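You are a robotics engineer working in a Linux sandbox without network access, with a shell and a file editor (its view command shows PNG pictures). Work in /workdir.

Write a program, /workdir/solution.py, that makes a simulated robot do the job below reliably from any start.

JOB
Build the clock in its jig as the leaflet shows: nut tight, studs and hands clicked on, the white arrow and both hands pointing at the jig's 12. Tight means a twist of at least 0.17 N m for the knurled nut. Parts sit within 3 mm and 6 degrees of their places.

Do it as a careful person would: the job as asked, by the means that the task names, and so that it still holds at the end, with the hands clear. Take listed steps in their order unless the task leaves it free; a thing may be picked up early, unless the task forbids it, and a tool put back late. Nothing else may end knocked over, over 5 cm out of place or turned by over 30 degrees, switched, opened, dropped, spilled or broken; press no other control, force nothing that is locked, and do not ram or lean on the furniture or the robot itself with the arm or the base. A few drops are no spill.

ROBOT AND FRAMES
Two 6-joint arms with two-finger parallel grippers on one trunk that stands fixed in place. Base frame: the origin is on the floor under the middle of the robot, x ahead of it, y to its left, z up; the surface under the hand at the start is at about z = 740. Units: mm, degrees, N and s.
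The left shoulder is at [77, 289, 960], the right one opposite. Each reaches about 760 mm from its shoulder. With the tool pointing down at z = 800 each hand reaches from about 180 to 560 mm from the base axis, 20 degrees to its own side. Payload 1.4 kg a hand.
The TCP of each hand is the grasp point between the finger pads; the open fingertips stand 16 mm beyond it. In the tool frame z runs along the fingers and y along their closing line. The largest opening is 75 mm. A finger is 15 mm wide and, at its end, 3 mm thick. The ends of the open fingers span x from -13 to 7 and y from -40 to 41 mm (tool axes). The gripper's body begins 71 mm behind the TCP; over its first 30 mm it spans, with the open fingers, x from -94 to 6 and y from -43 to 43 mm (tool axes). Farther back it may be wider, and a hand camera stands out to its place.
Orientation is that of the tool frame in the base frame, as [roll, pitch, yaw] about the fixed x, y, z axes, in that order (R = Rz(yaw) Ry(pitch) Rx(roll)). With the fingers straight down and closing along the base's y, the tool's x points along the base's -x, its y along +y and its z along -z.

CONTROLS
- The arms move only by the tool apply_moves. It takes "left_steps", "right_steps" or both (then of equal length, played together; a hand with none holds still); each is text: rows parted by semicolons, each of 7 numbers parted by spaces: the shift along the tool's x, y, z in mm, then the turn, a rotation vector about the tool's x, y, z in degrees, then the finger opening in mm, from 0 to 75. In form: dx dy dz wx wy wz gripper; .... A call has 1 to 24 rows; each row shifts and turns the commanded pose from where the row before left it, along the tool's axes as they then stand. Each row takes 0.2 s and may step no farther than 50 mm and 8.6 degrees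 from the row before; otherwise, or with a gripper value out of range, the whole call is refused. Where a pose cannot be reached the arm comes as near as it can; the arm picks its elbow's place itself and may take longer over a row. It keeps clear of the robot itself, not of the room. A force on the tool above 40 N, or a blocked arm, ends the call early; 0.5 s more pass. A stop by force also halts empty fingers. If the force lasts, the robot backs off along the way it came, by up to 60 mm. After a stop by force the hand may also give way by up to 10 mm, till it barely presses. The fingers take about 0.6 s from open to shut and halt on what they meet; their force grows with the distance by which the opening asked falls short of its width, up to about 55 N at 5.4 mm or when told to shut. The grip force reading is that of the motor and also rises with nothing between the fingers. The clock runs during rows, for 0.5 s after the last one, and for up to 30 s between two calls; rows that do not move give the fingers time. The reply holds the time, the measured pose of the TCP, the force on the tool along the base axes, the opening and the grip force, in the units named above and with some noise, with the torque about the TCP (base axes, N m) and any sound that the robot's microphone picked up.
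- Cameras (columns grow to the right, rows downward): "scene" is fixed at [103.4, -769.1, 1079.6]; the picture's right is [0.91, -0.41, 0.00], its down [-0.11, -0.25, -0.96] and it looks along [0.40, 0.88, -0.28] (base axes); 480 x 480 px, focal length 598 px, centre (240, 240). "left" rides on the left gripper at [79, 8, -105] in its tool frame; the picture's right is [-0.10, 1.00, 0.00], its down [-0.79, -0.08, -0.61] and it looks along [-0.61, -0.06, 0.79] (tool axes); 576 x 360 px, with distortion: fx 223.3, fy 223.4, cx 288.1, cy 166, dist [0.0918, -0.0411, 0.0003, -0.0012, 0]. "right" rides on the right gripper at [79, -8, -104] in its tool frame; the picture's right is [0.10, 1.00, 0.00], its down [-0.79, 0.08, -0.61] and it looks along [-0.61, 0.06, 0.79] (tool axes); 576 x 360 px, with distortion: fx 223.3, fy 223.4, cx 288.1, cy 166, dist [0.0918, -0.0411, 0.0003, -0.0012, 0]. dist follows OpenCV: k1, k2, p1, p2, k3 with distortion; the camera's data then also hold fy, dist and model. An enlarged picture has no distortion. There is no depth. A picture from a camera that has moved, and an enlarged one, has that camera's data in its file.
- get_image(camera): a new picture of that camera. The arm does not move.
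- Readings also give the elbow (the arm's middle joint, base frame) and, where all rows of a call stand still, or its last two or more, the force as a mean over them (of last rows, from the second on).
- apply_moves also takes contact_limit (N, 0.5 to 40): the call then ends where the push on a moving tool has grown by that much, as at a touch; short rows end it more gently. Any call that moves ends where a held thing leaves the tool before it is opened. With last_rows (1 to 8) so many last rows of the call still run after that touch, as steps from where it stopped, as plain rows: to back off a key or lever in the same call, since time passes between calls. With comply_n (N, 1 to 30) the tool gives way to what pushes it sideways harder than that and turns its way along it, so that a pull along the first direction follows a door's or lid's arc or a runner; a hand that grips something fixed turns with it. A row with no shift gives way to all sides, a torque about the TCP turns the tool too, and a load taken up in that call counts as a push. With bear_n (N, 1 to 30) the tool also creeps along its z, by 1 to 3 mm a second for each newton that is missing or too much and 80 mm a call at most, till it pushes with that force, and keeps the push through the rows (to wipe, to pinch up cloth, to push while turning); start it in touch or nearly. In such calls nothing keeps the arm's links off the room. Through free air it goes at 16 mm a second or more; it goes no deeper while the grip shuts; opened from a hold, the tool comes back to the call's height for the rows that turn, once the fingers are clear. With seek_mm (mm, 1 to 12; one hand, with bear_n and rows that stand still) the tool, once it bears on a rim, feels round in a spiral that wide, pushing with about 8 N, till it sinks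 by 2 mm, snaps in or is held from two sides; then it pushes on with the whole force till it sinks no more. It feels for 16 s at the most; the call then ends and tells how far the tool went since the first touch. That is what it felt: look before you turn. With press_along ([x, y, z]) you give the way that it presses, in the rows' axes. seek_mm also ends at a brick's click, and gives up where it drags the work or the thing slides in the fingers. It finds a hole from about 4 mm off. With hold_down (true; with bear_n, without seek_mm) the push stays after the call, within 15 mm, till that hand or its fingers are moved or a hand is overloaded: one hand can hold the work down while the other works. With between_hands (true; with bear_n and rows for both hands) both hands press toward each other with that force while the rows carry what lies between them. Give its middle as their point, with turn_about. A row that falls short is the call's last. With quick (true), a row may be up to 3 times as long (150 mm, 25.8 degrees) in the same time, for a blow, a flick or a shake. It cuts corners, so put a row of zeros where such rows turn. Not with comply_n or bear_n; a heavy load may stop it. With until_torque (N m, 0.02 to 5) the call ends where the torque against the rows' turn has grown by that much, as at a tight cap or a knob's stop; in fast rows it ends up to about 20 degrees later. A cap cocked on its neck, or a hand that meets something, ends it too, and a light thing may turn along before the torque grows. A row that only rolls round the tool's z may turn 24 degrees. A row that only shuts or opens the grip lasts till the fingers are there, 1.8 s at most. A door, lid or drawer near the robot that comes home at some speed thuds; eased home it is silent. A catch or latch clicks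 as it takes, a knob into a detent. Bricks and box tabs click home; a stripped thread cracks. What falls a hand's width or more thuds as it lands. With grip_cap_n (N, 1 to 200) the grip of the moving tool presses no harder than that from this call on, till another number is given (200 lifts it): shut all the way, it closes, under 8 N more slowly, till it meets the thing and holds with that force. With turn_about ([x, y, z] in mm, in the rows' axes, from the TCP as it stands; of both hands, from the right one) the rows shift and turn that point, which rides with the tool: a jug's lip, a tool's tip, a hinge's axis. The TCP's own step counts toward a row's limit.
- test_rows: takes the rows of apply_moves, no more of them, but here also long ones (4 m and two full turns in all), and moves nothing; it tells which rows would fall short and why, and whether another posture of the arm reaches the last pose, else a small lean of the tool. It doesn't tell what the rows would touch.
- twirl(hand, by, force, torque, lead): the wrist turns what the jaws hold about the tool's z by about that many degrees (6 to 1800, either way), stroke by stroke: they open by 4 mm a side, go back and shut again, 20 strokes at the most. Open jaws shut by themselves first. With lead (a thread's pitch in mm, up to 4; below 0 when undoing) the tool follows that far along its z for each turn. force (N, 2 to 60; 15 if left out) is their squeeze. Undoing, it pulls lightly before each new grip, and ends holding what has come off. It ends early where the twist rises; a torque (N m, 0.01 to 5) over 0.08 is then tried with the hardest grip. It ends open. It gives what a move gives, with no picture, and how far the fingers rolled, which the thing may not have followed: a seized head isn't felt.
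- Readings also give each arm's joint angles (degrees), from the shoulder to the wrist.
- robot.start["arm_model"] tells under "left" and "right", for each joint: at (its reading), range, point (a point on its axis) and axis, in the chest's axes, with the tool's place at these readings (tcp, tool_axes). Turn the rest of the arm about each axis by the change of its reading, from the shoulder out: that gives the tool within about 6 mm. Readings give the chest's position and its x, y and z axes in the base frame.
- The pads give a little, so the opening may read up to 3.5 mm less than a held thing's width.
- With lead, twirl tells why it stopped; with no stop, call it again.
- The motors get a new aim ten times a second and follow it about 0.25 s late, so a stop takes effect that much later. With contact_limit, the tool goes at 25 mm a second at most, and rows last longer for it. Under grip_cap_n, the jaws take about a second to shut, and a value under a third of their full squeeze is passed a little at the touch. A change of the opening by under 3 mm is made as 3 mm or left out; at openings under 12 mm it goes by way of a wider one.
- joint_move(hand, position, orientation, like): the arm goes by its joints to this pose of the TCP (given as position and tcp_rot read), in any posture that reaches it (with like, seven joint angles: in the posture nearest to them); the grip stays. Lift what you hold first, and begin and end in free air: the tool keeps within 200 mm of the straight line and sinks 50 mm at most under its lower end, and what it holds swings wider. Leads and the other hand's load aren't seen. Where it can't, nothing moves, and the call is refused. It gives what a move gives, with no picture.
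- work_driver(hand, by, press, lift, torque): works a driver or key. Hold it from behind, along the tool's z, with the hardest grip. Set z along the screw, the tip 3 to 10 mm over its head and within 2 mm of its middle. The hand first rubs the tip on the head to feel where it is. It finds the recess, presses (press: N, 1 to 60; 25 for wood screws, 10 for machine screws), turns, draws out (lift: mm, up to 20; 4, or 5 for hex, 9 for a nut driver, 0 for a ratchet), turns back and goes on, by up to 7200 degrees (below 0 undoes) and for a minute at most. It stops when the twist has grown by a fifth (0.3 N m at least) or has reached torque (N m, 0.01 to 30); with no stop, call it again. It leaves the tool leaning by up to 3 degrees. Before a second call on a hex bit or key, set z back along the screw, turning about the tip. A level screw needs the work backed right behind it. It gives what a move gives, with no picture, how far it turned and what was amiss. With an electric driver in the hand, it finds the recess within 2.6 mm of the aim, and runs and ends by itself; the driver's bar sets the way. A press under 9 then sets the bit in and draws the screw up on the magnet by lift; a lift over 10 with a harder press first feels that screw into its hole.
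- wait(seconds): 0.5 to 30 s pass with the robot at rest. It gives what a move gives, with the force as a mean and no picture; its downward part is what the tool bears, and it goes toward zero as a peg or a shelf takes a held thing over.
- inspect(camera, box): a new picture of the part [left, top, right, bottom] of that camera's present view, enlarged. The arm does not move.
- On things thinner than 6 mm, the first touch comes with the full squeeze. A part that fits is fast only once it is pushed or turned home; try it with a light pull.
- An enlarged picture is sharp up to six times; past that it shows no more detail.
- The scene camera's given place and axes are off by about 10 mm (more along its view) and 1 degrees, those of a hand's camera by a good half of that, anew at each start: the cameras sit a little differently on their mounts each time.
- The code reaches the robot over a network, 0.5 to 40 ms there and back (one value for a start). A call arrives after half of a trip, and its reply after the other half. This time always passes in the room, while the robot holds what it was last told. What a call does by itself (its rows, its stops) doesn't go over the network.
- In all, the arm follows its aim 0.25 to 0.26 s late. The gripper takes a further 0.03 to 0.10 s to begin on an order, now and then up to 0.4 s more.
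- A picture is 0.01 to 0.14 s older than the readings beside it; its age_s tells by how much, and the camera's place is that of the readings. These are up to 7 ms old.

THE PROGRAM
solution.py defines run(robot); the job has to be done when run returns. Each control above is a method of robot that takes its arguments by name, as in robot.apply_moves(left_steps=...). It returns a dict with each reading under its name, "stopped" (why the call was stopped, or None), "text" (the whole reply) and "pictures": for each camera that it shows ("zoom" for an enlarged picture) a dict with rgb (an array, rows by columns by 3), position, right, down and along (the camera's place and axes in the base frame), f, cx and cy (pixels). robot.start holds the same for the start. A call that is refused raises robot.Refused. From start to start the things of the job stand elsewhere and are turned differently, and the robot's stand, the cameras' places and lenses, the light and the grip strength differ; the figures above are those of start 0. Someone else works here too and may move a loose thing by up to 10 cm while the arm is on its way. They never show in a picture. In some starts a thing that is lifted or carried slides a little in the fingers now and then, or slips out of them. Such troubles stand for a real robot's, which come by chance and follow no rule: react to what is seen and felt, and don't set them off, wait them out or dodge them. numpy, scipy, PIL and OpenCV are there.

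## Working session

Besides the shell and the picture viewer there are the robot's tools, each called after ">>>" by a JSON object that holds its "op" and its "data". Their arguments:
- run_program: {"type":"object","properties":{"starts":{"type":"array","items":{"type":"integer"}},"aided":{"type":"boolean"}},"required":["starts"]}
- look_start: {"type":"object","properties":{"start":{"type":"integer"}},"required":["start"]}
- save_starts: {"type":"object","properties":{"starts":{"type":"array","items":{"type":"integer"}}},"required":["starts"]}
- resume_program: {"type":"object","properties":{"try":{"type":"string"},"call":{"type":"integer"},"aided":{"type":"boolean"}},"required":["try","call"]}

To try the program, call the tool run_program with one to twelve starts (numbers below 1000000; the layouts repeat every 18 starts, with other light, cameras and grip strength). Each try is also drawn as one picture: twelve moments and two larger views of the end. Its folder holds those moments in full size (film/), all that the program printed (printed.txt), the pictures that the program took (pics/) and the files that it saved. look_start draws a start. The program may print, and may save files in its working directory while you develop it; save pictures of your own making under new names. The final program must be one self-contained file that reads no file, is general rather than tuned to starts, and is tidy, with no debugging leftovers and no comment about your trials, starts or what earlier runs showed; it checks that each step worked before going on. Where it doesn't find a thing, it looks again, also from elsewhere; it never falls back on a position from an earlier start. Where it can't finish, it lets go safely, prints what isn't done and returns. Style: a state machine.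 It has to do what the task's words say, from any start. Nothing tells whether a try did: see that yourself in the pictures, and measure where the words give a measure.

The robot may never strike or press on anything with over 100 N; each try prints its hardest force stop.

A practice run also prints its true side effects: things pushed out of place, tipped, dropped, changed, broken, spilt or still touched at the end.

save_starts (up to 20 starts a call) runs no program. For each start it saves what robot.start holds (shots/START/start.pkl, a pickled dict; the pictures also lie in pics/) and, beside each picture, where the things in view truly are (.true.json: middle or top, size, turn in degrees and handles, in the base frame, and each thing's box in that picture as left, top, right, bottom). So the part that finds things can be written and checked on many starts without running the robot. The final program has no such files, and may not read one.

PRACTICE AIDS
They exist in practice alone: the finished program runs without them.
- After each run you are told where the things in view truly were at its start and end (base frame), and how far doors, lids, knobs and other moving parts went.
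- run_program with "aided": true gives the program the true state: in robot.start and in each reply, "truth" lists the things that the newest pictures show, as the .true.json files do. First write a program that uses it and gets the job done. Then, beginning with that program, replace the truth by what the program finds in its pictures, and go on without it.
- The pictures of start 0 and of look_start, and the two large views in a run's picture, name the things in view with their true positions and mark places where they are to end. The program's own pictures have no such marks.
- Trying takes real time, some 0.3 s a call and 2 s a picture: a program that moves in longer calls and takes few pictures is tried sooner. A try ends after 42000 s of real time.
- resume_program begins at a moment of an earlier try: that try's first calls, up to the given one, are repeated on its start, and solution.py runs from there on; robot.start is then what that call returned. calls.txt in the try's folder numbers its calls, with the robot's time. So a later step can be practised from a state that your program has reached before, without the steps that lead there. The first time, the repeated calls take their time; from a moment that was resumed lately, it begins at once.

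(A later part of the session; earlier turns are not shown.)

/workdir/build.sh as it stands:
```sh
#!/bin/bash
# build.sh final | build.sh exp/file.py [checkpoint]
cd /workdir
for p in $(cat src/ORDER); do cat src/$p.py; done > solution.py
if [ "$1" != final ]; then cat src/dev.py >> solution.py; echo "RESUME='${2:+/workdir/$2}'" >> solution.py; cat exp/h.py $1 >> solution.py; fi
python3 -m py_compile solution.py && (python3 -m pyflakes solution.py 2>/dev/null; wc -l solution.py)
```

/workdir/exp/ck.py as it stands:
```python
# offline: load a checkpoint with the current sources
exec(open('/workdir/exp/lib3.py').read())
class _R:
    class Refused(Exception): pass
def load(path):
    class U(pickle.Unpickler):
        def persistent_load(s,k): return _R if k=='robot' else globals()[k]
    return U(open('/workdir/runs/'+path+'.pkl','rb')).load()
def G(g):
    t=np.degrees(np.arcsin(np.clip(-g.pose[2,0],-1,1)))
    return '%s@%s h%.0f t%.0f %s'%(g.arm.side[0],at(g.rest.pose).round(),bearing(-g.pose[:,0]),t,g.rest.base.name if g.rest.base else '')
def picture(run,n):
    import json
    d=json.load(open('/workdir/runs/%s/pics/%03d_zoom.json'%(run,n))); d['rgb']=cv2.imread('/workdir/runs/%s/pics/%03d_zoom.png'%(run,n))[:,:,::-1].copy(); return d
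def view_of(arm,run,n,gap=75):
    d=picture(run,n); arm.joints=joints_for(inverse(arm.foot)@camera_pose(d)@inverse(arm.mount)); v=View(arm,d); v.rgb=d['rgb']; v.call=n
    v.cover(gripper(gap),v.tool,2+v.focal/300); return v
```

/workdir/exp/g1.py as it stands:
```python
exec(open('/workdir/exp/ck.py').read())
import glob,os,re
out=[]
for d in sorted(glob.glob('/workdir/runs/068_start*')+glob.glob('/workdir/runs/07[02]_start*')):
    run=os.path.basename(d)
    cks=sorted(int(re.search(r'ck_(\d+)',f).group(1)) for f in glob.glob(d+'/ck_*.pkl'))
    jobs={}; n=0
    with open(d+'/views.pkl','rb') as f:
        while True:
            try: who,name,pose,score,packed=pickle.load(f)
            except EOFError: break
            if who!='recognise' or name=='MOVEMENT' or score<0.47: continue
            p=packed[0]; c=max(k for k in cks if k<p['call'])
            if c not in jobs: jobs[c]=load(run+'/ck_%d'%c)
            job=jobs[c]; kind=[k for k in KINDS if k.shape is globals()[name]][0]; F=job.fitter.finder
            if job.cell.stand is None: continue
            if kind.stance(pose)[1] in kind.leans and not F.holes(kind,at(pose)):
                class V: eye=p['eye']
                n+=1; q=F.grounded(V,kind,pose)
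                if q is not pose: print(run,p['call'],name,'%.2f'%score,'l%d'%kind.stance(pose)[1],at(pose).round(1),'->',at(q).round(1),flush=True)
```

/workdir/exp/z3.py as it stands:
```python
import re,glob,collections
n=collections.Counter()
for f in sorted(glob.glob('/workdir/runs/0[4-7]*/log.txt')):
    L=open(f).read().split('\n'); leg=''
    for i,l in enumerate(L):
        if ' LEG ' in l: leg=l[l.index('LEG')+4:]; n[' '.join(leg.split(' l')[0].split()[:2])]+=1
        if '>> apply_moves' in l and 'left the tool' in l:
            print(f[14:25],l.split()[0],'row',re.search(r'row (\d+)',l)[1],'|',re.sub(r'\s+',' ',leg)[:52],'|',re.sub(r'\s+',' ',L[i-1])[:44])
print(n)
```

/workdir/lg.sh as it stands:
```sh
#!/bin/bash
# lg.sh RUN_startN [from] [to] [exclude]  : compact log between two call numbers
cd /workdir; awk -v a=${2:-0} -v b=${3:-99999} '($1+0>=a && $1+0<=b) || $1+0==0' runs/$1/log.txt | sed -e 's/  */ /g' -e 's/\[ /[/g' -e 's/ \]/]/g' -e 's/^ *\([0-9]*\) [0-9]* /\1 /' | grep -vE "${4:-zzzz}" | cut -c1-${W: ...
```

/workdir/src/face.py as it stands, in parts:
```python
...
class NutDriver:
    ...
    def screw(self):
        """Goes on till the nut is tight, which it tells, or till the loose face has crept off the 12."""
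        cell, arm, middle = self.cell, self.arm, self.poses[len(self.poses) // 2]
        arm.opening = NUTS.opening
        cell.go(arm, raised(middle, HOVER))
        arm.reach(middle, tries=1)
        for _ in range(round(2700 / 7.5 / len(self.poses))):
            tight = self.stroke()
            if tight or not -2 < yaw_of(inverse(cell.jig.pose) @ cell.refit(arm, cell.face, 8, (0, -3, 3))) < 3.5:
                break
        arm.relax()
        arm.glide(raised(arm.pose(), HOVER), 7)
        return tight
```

```bash
cd /workdir && sed -i "s/    run=os.path.basename(d)/    run=os.path.basename(d)\n    if not os.path.exists(d+'\/views.pkl'): continue/" exp/g1.py && time python3 exp/g1.py; df -h /workdir | tail -1
```

```text
068_start54 1272 HOUR_HAND 0.64 l0 [474.4 110.2 761.7] -> [465.4  97.1 781.4]
070_start74 459 WASHER 0.71 l0 [438.7  29.6 744.1] -> [440.8  27.9 740.1]
070_start74 1148 HOUR_STUD 0.64 l90 [550.  -42.  759.1] -> [552.  -45.2 755. ]
070_start74 1408 HOUR_STUD 0.67 l0 [ 406.8 -171.2  756.5] -> [ 402.5 -168.7  762.1]
070_start74 1517 HOUR_STUD 0.72 l90 [ 545.4 -136.7  760.5] -> [ 547.4 -134.5  755.1]
070_start74 1528 HOUR_STUD 0.73 l90 [ 544.2 -134.2  760.2] -> [ 546.7 -133.1  755.1]
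070_start74 1539 HOUR_STUD 0.71 l90 [ 542.  -133.4  760.1] -> [ 545.1 -133.5  755.1]
072_start78 434 HOUR_HAND 0.87 l0 [ 485.  -172.5  749.1] -> [ 481.4 -167.4  757. ]
072_start83 204 QUARTER_STUD 0.81 l0 [189.  -54.3 745.1] -> [190.1 -56.5 754.1]
072_start83 688 QUARTER_STUD 0.70 l0 [190.2 -63.7 745.2] -> [191.5 -57.6 754.1]
072_start83 832 HOUR_HAND 0.86 l0 [ 371.3 -216.7  749.2] -> [ 369.7 -223.3  757. ]
072_start83 1136 HOUR_HAND 0.82 l0 [ 370.4 -222.4  749.2] -> [ 369.1 -221.7  757. ]
/dev/vda        252G   11G   71G  14% /
real	0m3.155s
user	0m2.368s
sys	0m0.527s
```

```bash
cd /workdir && grep -E "INJIG|STATE (ARROW|TIGHTEN|QUARTER|CHECK)" runs/072_start81/log.txt | cut -c1-120; n=$(grep "STATE QUARTER" runs/072_start81/log.txt | head -1 | awk '{print $1}'); ./lg.sh 072_start81 $((n-45)) $n "reach|opening"; for r in runs/07[02]_start*; do echo -n "$(basename $r) "; grep INJIG $r/log.txt | tail -1 | cut -c12-; done
```

```text
 366   476    INJIG [ -0.8   2.2   2.8   0.   -0.  -42.5]
 366   476 == checkpoint STATE ARROW real 711 cpu 52
 371   479    INJIG [ -0.8   2.3   3.   -0.    0.  -42.5]
 385   512    INJIG [ 0.6 -0.5  2.9  0.   0.   0.6]
 499   709 == checkpoint STATE TIGHTEN real 972 cpu 59
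 605   957 == checkpoint STATE QUARTER_STUDS real 1414 cpu 62
1446  2430 == checkpoint STATE CHECK real 3347 cpu 133
1451  2433    INJIG [-0.4  1.8  2.6 -0.2 -0.1  3.1]
0 == checkpoint STATE SURVEY real 0 cpu 0
564 TURN 24 True 0.01
566 see refit FACE 0.94/0.56 [525.6 235.5 782.5] yaw 38.7 lean 0.1
571 TURN 24 True 0.05
573 see refit FACE 0.94/0.56 [525.7 235.6 782.9] yaw 38.8 lean 0.1
578 TURN 24 True 0.04
580 see refit FACE 0.94/0.56 [525.6 235.4 782.6] yaw 38.9 lean 0.1
585 TURN 24 True 0.11
587 see refit FACE 0.94/0.56 [525.8 236.1 782.7] yaw 39.1 lean 0.1
592 >> apply_moves stopped in row 6 (left hand): the torque grew by the amount asked; the commanded pose is now the measured one
593 TURN 24 False 0.01
599 TURN 1 True 0.36
604 see refit FACE 0.91/0.62 [525.3 235.2 783.2] yaw 38.1 lean 0.2
605 see misfit NUT 0.61/0.96 [525.2 235.2 789.7] yaw 38.6 lean 0.2
605 MISFIT nut [-0.04 0.04 -1.49 -0.01 0.01 0.52]
605 == checkpoint STATE QUARTER_STUDS real 1414 cpu 62
605 == checkpoint install quarter stud real 1414 cpu 62
605 plan quarter stud [513.4 -29.3 754.1] y0 l0 l@[513. -29. 754.] h-30 t25 > l@[577. 169. 788.] h-12 t25 face
070_start66    INJIG [ 1.3  1.7  2.8  0.   0.4 -0.8]
070_start67    INJIG [-1.  -1.6  3.   0.3  0.   1.6]
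070_start68    INJIG [-1.  -2.1  2.6 -0.3  0.3 -0.5]
070_start69    INJIG [-1.2  1.1  3.   0.  -0.2  2.9]
070_start70    INJIG [-0.7 -1.5  2.8  0.3  0.1  0.8]
070_start71    INJIG [-2.5  1.3  2.7 -0.2 -0.3  1.4]
070_start72    INJIG [-0.9  1.   2.6 -0.2 -0.2  0.8]
070_start73    INJIG [-2.   1.2  3.  -0.1 -0.2 -0. ]
070_start74    INJIG [-1.  -0.7  2.8 -0.2 -0.2  0.6]
070_start75    INJIG [ 1.3 -0.6  2.7  0.2  0.3  1.4]
070_start76    INJIG [ 1.2 -0.5  2.9  0.1  0.4  1.6]
070_start77    INJIG [-2.9  0.8  3.1  0.  -0.3  0.3]
072_start78    INJIG [-1.8  1.2  2.8 -0.1 -0.3  1. ]
072_start79    INJIG [-1.4  0.7  2.5  0.  -0.2 -1.3]
072_start80    INJIG [-0.2  1.4  3.2 -0.2  0.2 -0.1]
072_start81    INJIG [-0.4  1.8  2.6 -0.2 -0.1  3.1]
072_start82    INJIG [ 0.9  2.3  2.8 -0.4  0.2  0.7]
072_start83    INJIG [ 0.8 -0.8  2.7  0.  -0.1  0. ]
072_start84    INJIG [ 0.8  2.1  3.1 -0.2  0.1  1.8]
072_start85    INJIG [-0.7 -0.9  3.1  0.2  0.2 -0.7]
072_start86    INJIG [-1.  -2.3  2.6 -0.1  0.3  0.9]
072_start87    INJIG [-1.6  1.   2.9 -0.  -0.2 -0.4]
072_start88    INJIG [-0.1 -1.2  2.8  0.3  0.1 -0.8]
072_start89    INJIG [-1.6  0.8  2.8 -0.  -0.2 -2. ]
```

```bash
cd /workdir && ls runs/072_start81 | grep -v ck_; cat runs/072_start81/printed.txt | head; ls runs/072_start81/film | head -20
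```

```text
calls.txt
film
film.png
log.txt
o
pics
printed.txt
solution.py
views.pkl
00_0s.png
01_51s.png
02_126s.png
03_200s.png
04_389s.png
05_596s.png
06_822s.png
07_1020s.png
08_1393s.png
09_1722s.png
10_2235s.png
11_2450s.png
```

```bash
cd /workdir && grep -hE "PRINT" runs/07[02]_start*/log.txt | sed -e 's/.*PRINT //' -e 's/row [0-9]*/row/' | cut -c1-110 | sort | uniq -c | sort -rn; ./lg.sh 072_start87 1300 1325; ./lg.sh 072_start87 1352 1372
```

```text
     22 The clock is built.
     10 Trying again: the hour stud has moved.
      4 Trying again: the right arm was stopped: stopped in row (right hand): the held thing left the tool; the comman
      4 Trying again: the left arm was stopped: stopped in row (left hand): the held thing left the tool; the commande
      4 Trying again: the hour stud does not find its place on the face.
      3 Trying again: the fingers missed the hour stud.
      3 Trying again: the face is not where it was.
      3 QUARTER_STUDS: the face is not where it was.
      2 Trying again: the movement has moved.
      2 Trying again: the left arm was stopped: stopped in row (left hand): the force on the tool passed its limit at 
      2 Trying again: the gasket has moved.
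      2 Trying again: the fingers missed the minute hand.
      2 HOUR_STUDS: the tray is nowhere to be seen.
      1 Trying again: the right arm was stopped: stopped in row (right hand): the force on the tool passed its limit a
      1 Trying again: the quarter stud has moved.
      1 Trying again: the nut has moved.
      1 Trying again: the jig is not where it was.
      1 Trying again: the fingers missed the washer.
      1 Trying again: the fingers missed the hour hand.
      1 Not done: not all quarter studs are clicked on; not all hour studs are clicked on; the hour hand is not clicke
      1 Not done: not all hour studs are clicked on; the hour hand is not clicked on; the minute hand is not clicked o
      1 MOVEMENT: the jig is not where it was.
      1 HOUR_STUDS: no grasp brings the hour stud to its place.
0 == checkpoint STATE SURVEY real 0 cpu 1
1300 opening 26 l [521.2 250.7 808.1] F [-0.18 -0.09 -0.46] gap 25.7
1301 == checkpoint STATE HOUR_HAND real 3237 cpu 172
1301 == checkpoint install hour hand real 3237 cpu 172
1301 plan hour hand [417.8 -59.5 757.] y-2 l0 l@[418. -59. 757.] h-2 t10 > l@[449. 294. 801.] h0 t10 face
1304 recognise hour hand True 0.87/0.85/1.00 [419.3 -60.4 757.] y-2 l0.1
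1304 plan hour hand [419.3 -60.4 757.] y-2 l0 l@[419. -60. 757.] h-2 t10 > l@[449. 294. 801.] h0 t10 face
1304 LEG hour hand l0 l@[419. -60. 757.] h-2 t10 > l@[449. 294. 801.] h0 t10 face
1305 opening 29 l [408.6 -41.5 857.4] F [-0.33 0.24 -0.18] gap 28.5
1308 reach l [-1.3 1.4 -1.8] F [-2.8 3.1 -1.3] gap 28.5
1309 see look HOUR_HAND 0.71/1.00 [419.3 -60.1 757.4] yaw -1.6 lean 0.2
1314 reach l [-0.3 0.3 -0.5] F [-2.5 1.2 -1.1] gap 28.5
1315 see look HOUR_HAND 0.66/1.00 [419.2 -59.8 757.8] yaw -1.6 lean 0.2
1316 opening 0 l [418.1 -59.9 773.7] F [-1.16 1.4 0.11] gap 23.9
1317 opening 0 l [418. -60.5 773.5] F [0.38 0.01 -0.1] gap 23.6
1317 PRINT Trying again: the fingers missed the hour hand.
1319 opening 29 l [419. -61.5 775.5] F [-1.34 1.01 -0.49] gap 28.5
1320 plan hour hand [419.2 -59.8 757.8] y-2 l0 l@[419. -60. 758.] h-92 t10 > l@[449. 294. 801.] h-90 t10 face
1323 recognise hour hand True 0.88/0.87/1.00 [419. -60.5 756.9] y-2 l0.0
1323 plan hour hand [419. -60.5 756.9] y-2 l0 l@[419. -60. 757.] h-92 t10 > l@[449. 294. 801.] h-90 t10 face
1323 LEG hour hand l0 l@[419. -60. 757.] h-92 t10 > l@[449. 294. 801.] h-90 t10 face
1324 opening 29 l [406.4 -38.4 842.] F [-0.18 0.45 0.08] gap 28.5
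0 == checkpoint STATE SURVEY real 0 cpu 1
1352 == checkpoint STATE MINUTE_HAND real 3314 cpu 176
1352 == checkpoint install minute hand real 3314 cpu 176
1352 plan minute hand [416.1 -112.7 757.] y-2 l0 l@[416. -113. 757.] h-2 t25 > l@[449. 295. 810.] h0 t25 face
1355 recognise minute hand True 0.92/0.91/1.00 [417.8 -112.8 756.9] y-2 l0.0
1355 plan minute hand [417.8 -112.8 756.9] y-2 l0 l@[418. -113. 757.] h-2 t25 > l@[449. 295. 810.] h0 t25 face
1355 LEG minute hand l0 l@[418. -113. 757.] h-2 t25 > l@[449. 295. 810.] h0 t25 face
1356 opening 29 l [403.3 -87.4 851.4] F [-0.89 1.04 -0.19] gap 28.5
1359 reach l [-0.3 1.1 -1.] F [-0.2 -0.5 0.2] gap 28.5
1360 see look MINUTE_HAND 0.81/1.00 [417.9 -113. 757.3] yaw -1.7 lean 0.2
1366 reach l [-1.1 2.3 -2.9] F [-1.3 1.9 -1.2] gap 28.8
1367 see look MINUTE_HAND 0.78/1.00 [418. -113.2 757.4] yaw -1.7 lean 0.2
1368 opening 0 l [414.7 -112.2 775.3] F [-0.18 0.13 -0.02] gap 23.9
1369 opening 0 l [414.8 -112.2 775.4] F [-0.18 0.53 -0.08] gap 23.6
1369 PRINT Trying again: the fingers missed the minute hand.
1371 opening 29 l [415.1 -112. 775.3] F [-0.37 0.39 -0.16] gap 28.5
1372 plan minute hand [418. -113.2 757.4] y-2 l0 l@[418. -113. 757.] h-92 t25 > l@[449. 295. 810.] h-90 t25 face
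```

```bash
cd /workdir && python3 exp/z3.py 2>&1 | tail -45 | cut -c1-190
```

```text
051_start6/ 993 row 8 | nut l0 l@[ 518. -129. 749.] h-39 t35 > l@[534. 144.  |  992 1290 opening 0 l [534. 141.4 813.3] F [
051_start8/ 603 row 8 | nut l0 l@[512. -47. 749.] h-40 t25 > l@[432. 254. 79 |  602 847 opening 0 l [433.1 256.5 812.1] F [
053_start1/ 540 row 9 |  |  539 808 opening 0 l [457.2 240.3 812.1] F [
053_start1/ 549 row 9 |  |  548 823 opening 0 l [457.2 239.2 812.2] F [
055_start1/ 765 row 9 | quarter stud l0 l@[302. -46. 757.] h-50 t10 > l@[452 |  763 1084 opening 0 l [301.6 -46.3 777.8] F 
055_start2/ 428 row 3 | washer l0 l@[439. 31. 744.] h-32 t25 > l@[614. 184.  |  427 577 LOWER 2.1 l [433.2 31.5 758.5] F [-
055_start3/ 468 row 10 | washer l0 r@[ 339. -305. 757.] h20 t35 > r@[510. 123 |  467 627 see refit FACE 0.90/0.64 [510.1 123
055_start3/ 1594 row 8 | hour stud l0 l@[ 313. -116. 757.] h-51 t20 > l@[548. | 1593 2588 held vs plan [-2.4 -0.1 -1. ] [-0.
055_start5/ 925 row 3 | quarter stud l180 l@[359. -29. 750.] h-41 t45 > l@[4 |  922 1435 opening 0 l [356. -26.5 756.9] F [
055_start7/ 915 row 1 | nut l0 l@[382. 137. 740.] h-20 t15 > l@[550. 193. 79 |  914 1448 TURN 1 True 0.26
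055_start8/ 356 row 5 | gasket l0 l@[ 361. -144. 757.] h-40 t20 > l@[431. 25 |  354 347 opening 0 l [348.2 567.4 801.1] F [
057_start10 483 row 3 | washer l0 l@[ 382. -211. 756.] h-42 t35 > l@[565. 19 |  482 594 see look WASHER 0.87/0.91 [ 382.3 -
057_start10 2217 row 4 | hour stud l0 l@[ 362. -153. 757.] h-49 t30 > l@[616. | 2216 3545 SEEN [-0.5 2.3 3.5] 
057_start12 457 row 18 | washer l0 l@[ 333. -216. 756.] h-48 t30 > l@[518. 17 |  455 569 opening 0 l [ 339.2 -213.6 771.9] F
057_start12 1566 row 5 | hour stud l0 l@[360. -72. 757.] h-50 t10 > l@[463. 2 | 1564 2078 opening 0 l [360.2 -71. 777.6] F [
057_start15 495 row 4 | washer l20 l@[282. -83. 755.] h-92 t10 > l@[451. 293 |  494 548 opening 0 l [282.4 -83. 772.5] F [-
057_start15 566 row 5 | nut l0 l@[468. -15. 749.] h-26 t15 > l@[451. 293. 79 |  565 687 opening 0 l [468.1 -16.3 771.1] F [
057_start15 748 row 4 | quarter stud l0 l@[362. 42. 757.] h-30 t10 > l@[366. |  746 1054 opening 0 l [361.8 41.4 776.5] F [
057_start16 379 row 3 | movement l1 r@[ 496. -127. 745.] h50 t25 > r@[478. 7 |  377 295 opening 0 r [ 495.6 -124.4 784.8] F
062_start9/ 238 row 4 | movement l10 l@[674. -15. 742.] h-17 t51 > l@[417. 3 |  236 203 opening 0 l [672.2 -7.2 781.8] F [-
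063_start1/ 717 row 10 | quarter stud l0 l@[256. -93. 757.] h-70 t10 > l@[460 |  715 1182 opening 0 l [256.8 -92.3 776.6] F 
063_start2/ 907 row 13 | hour stud l0 r@[ 504. -172. 757.] h19 t10 > r@[416.  |  905 1504 opening 0 r [ 503.7 -171.9 777.6] 
064_start39 315 row 15 | movement l1 l@[332. 140. 738.] h-80 t9 > l@[511. 124 |  313 284 opening 0 l [331.4 140.3 778.5] F [
064_start39 774 row 5 | quarter stud l0 r@[ 366. -206. 757.] h21 t25 > r@[49 |  772 1204 opening 0 r [ 363.6 -205.4 776.9] 
064_start52 932 row 11 | quarter stud l90 r@[333. 241. 748.] h62 t45 > r@[ 32 |  930 1310 opening 0 r [326.4 227. 758.5] F [
065_start41 519 row 15 | washer l0 r@[ 427. -210. 757.] h20 t10 > r@[410. 45. |  517 607 opening 0 r [ 426.6 -208.5 770.6] F
065_start41 1349 row 8 | hour stud l90 r@[ 369. -114. 746.] h-1 t10 > r@[410. | 1348 2261 held vs plan [7.4 3.5 4.3] [-0.3 -
065_start45 448 row 5 | washer l0 l@[380. 92. 745.] h-31 t10 > l@[525. 234.  |  447 637 opening 0 l [379.1 92.2 758.2] F [-
065_start46 570 row 4 | washer l0 l@[393. 50. 747.] h-20 t15 > l@[565. 192.  |  569 713 opening 0 l [391.9 48.8 759. ] F [-
065_start48 503 row 5 | washer l0 l@[364. 62. 743.] h-40 t10 > l@[518. 171.  |  502 654 opening 0 l [363.7 61.7 759.1] F [-
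065_start49 1407 row 12 | hour hand l0 l@[452. 17. 740.] h10 t10 > l@[422. 182 | 1405 2297 PRINT Trying again: the hour hand 
065_start52 437 row 5 | movement l3 l@[469. 70. 769.] h-29 t12 > l@[479. 72. |  435 358 opening 0 l [468.3 74.8 809. ] F [0
065_start52 1046 row 6 | hour stud l90 r@[ 269. -167. 746.] h146 t10 > r@[ 48 | 1044 1505 held vs plan [-0.3 -0. 2.4] [ 0. -
068_start54 390 row 21 | gasket l0 l@[351. 45. 740.] h-40 t10 > l@[498. 140.  |  389 485 settle work_in [0 0 0] l [ 2.4 -0.9
070_start71 531 row 10 | washer l0 l@[366. 44. 740.] h-40 t10 > l@[551. 196.  |  529 620 opening 0 l [366.4 44.4 758. ] F [-
070_start71 566 row 5 | washer l0 l@[472. 81. 740.] h-82 t10 > l@[551. 196.  |  564 676 see refit FACE 0.91/0.65 [552. 195.
070_start74 490 row 5 | washer l0 l@[449. 24. 741.] h10 t25 > l@[614. 182. 7 |  489 652 see refit FACE 0.87/0.54 [614.3 182
070_start74 772 row 1 | nut l0 l@[426. 105. 740.] h-30 t30 > l@[614. 184. 79 |  771 1269 TURN 1 True 0.28
070_start74 931 row 7 | quarter stud l90 r@[ 378. -186. 747.] h4 t45 > r@[ 4 |  930 1534 TOUCH [0.1 0. 0.8]
070_start74 1548 row 2 | hour stud l91 r@[ 542. -133. 760.] h31 t11 > r@[425. | 1547 2623 LOWER 8.9 r [ 538.8 -139.3 774. ] 
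071_start74 534 row 6 | nut l0 l@[424. 104. 740.] h-30 t30 > l@[613. 182. 79 |  533 744 opening 0 l [421.4 106.4 759.5] F [
072_start83 971 row 2 | quarter stud l0 r@[ 186. -250. 745.] h-31 t-20 > r@[ |  970 1388 opening 0 r [ 192.8 -247.8 767.7] 
072_start85 1503 row 19 | hour hand l0 r@[ 371. -217. 757.] h-0 t10 > r@[290.  | 1501 2400 opening 0 r [ 369. -217.1 776.1] F
072_start89 1222 row 6 | hour stud l0 l@[414. -62. 757.] h-39 t10 > l@[513. 2 | 1221 1896 opening 0 l [412. -62.5 775.8] F [
Counter({'hour stud': 1095, 'quarter stud': 383, 'movement': 155, 'gasket': 152, 'washer': 148, 'nut': 117, 'minute hand': 111, 'hour hand': 103})
```

```bash
cd /workdir && sed -i 's/(0, -3, 3))) < 3.5:/(0, -3, 3))) < 3:/' src/face.py && grep -n "(0, -3, 3)" src/face.py && cat exp/STOP exp/SKIP && ./build.sh exp/p1.py && rm -rf old/src_073 && cp -r src old/src_073
```

```text
254:            if tight or not -2 < yaw_of(inverse(cell.jig.pose) @ cell.refit(arm, cell.face, 8, (0, -3, 3))) < 3:
NONE
2519 solution.py
```

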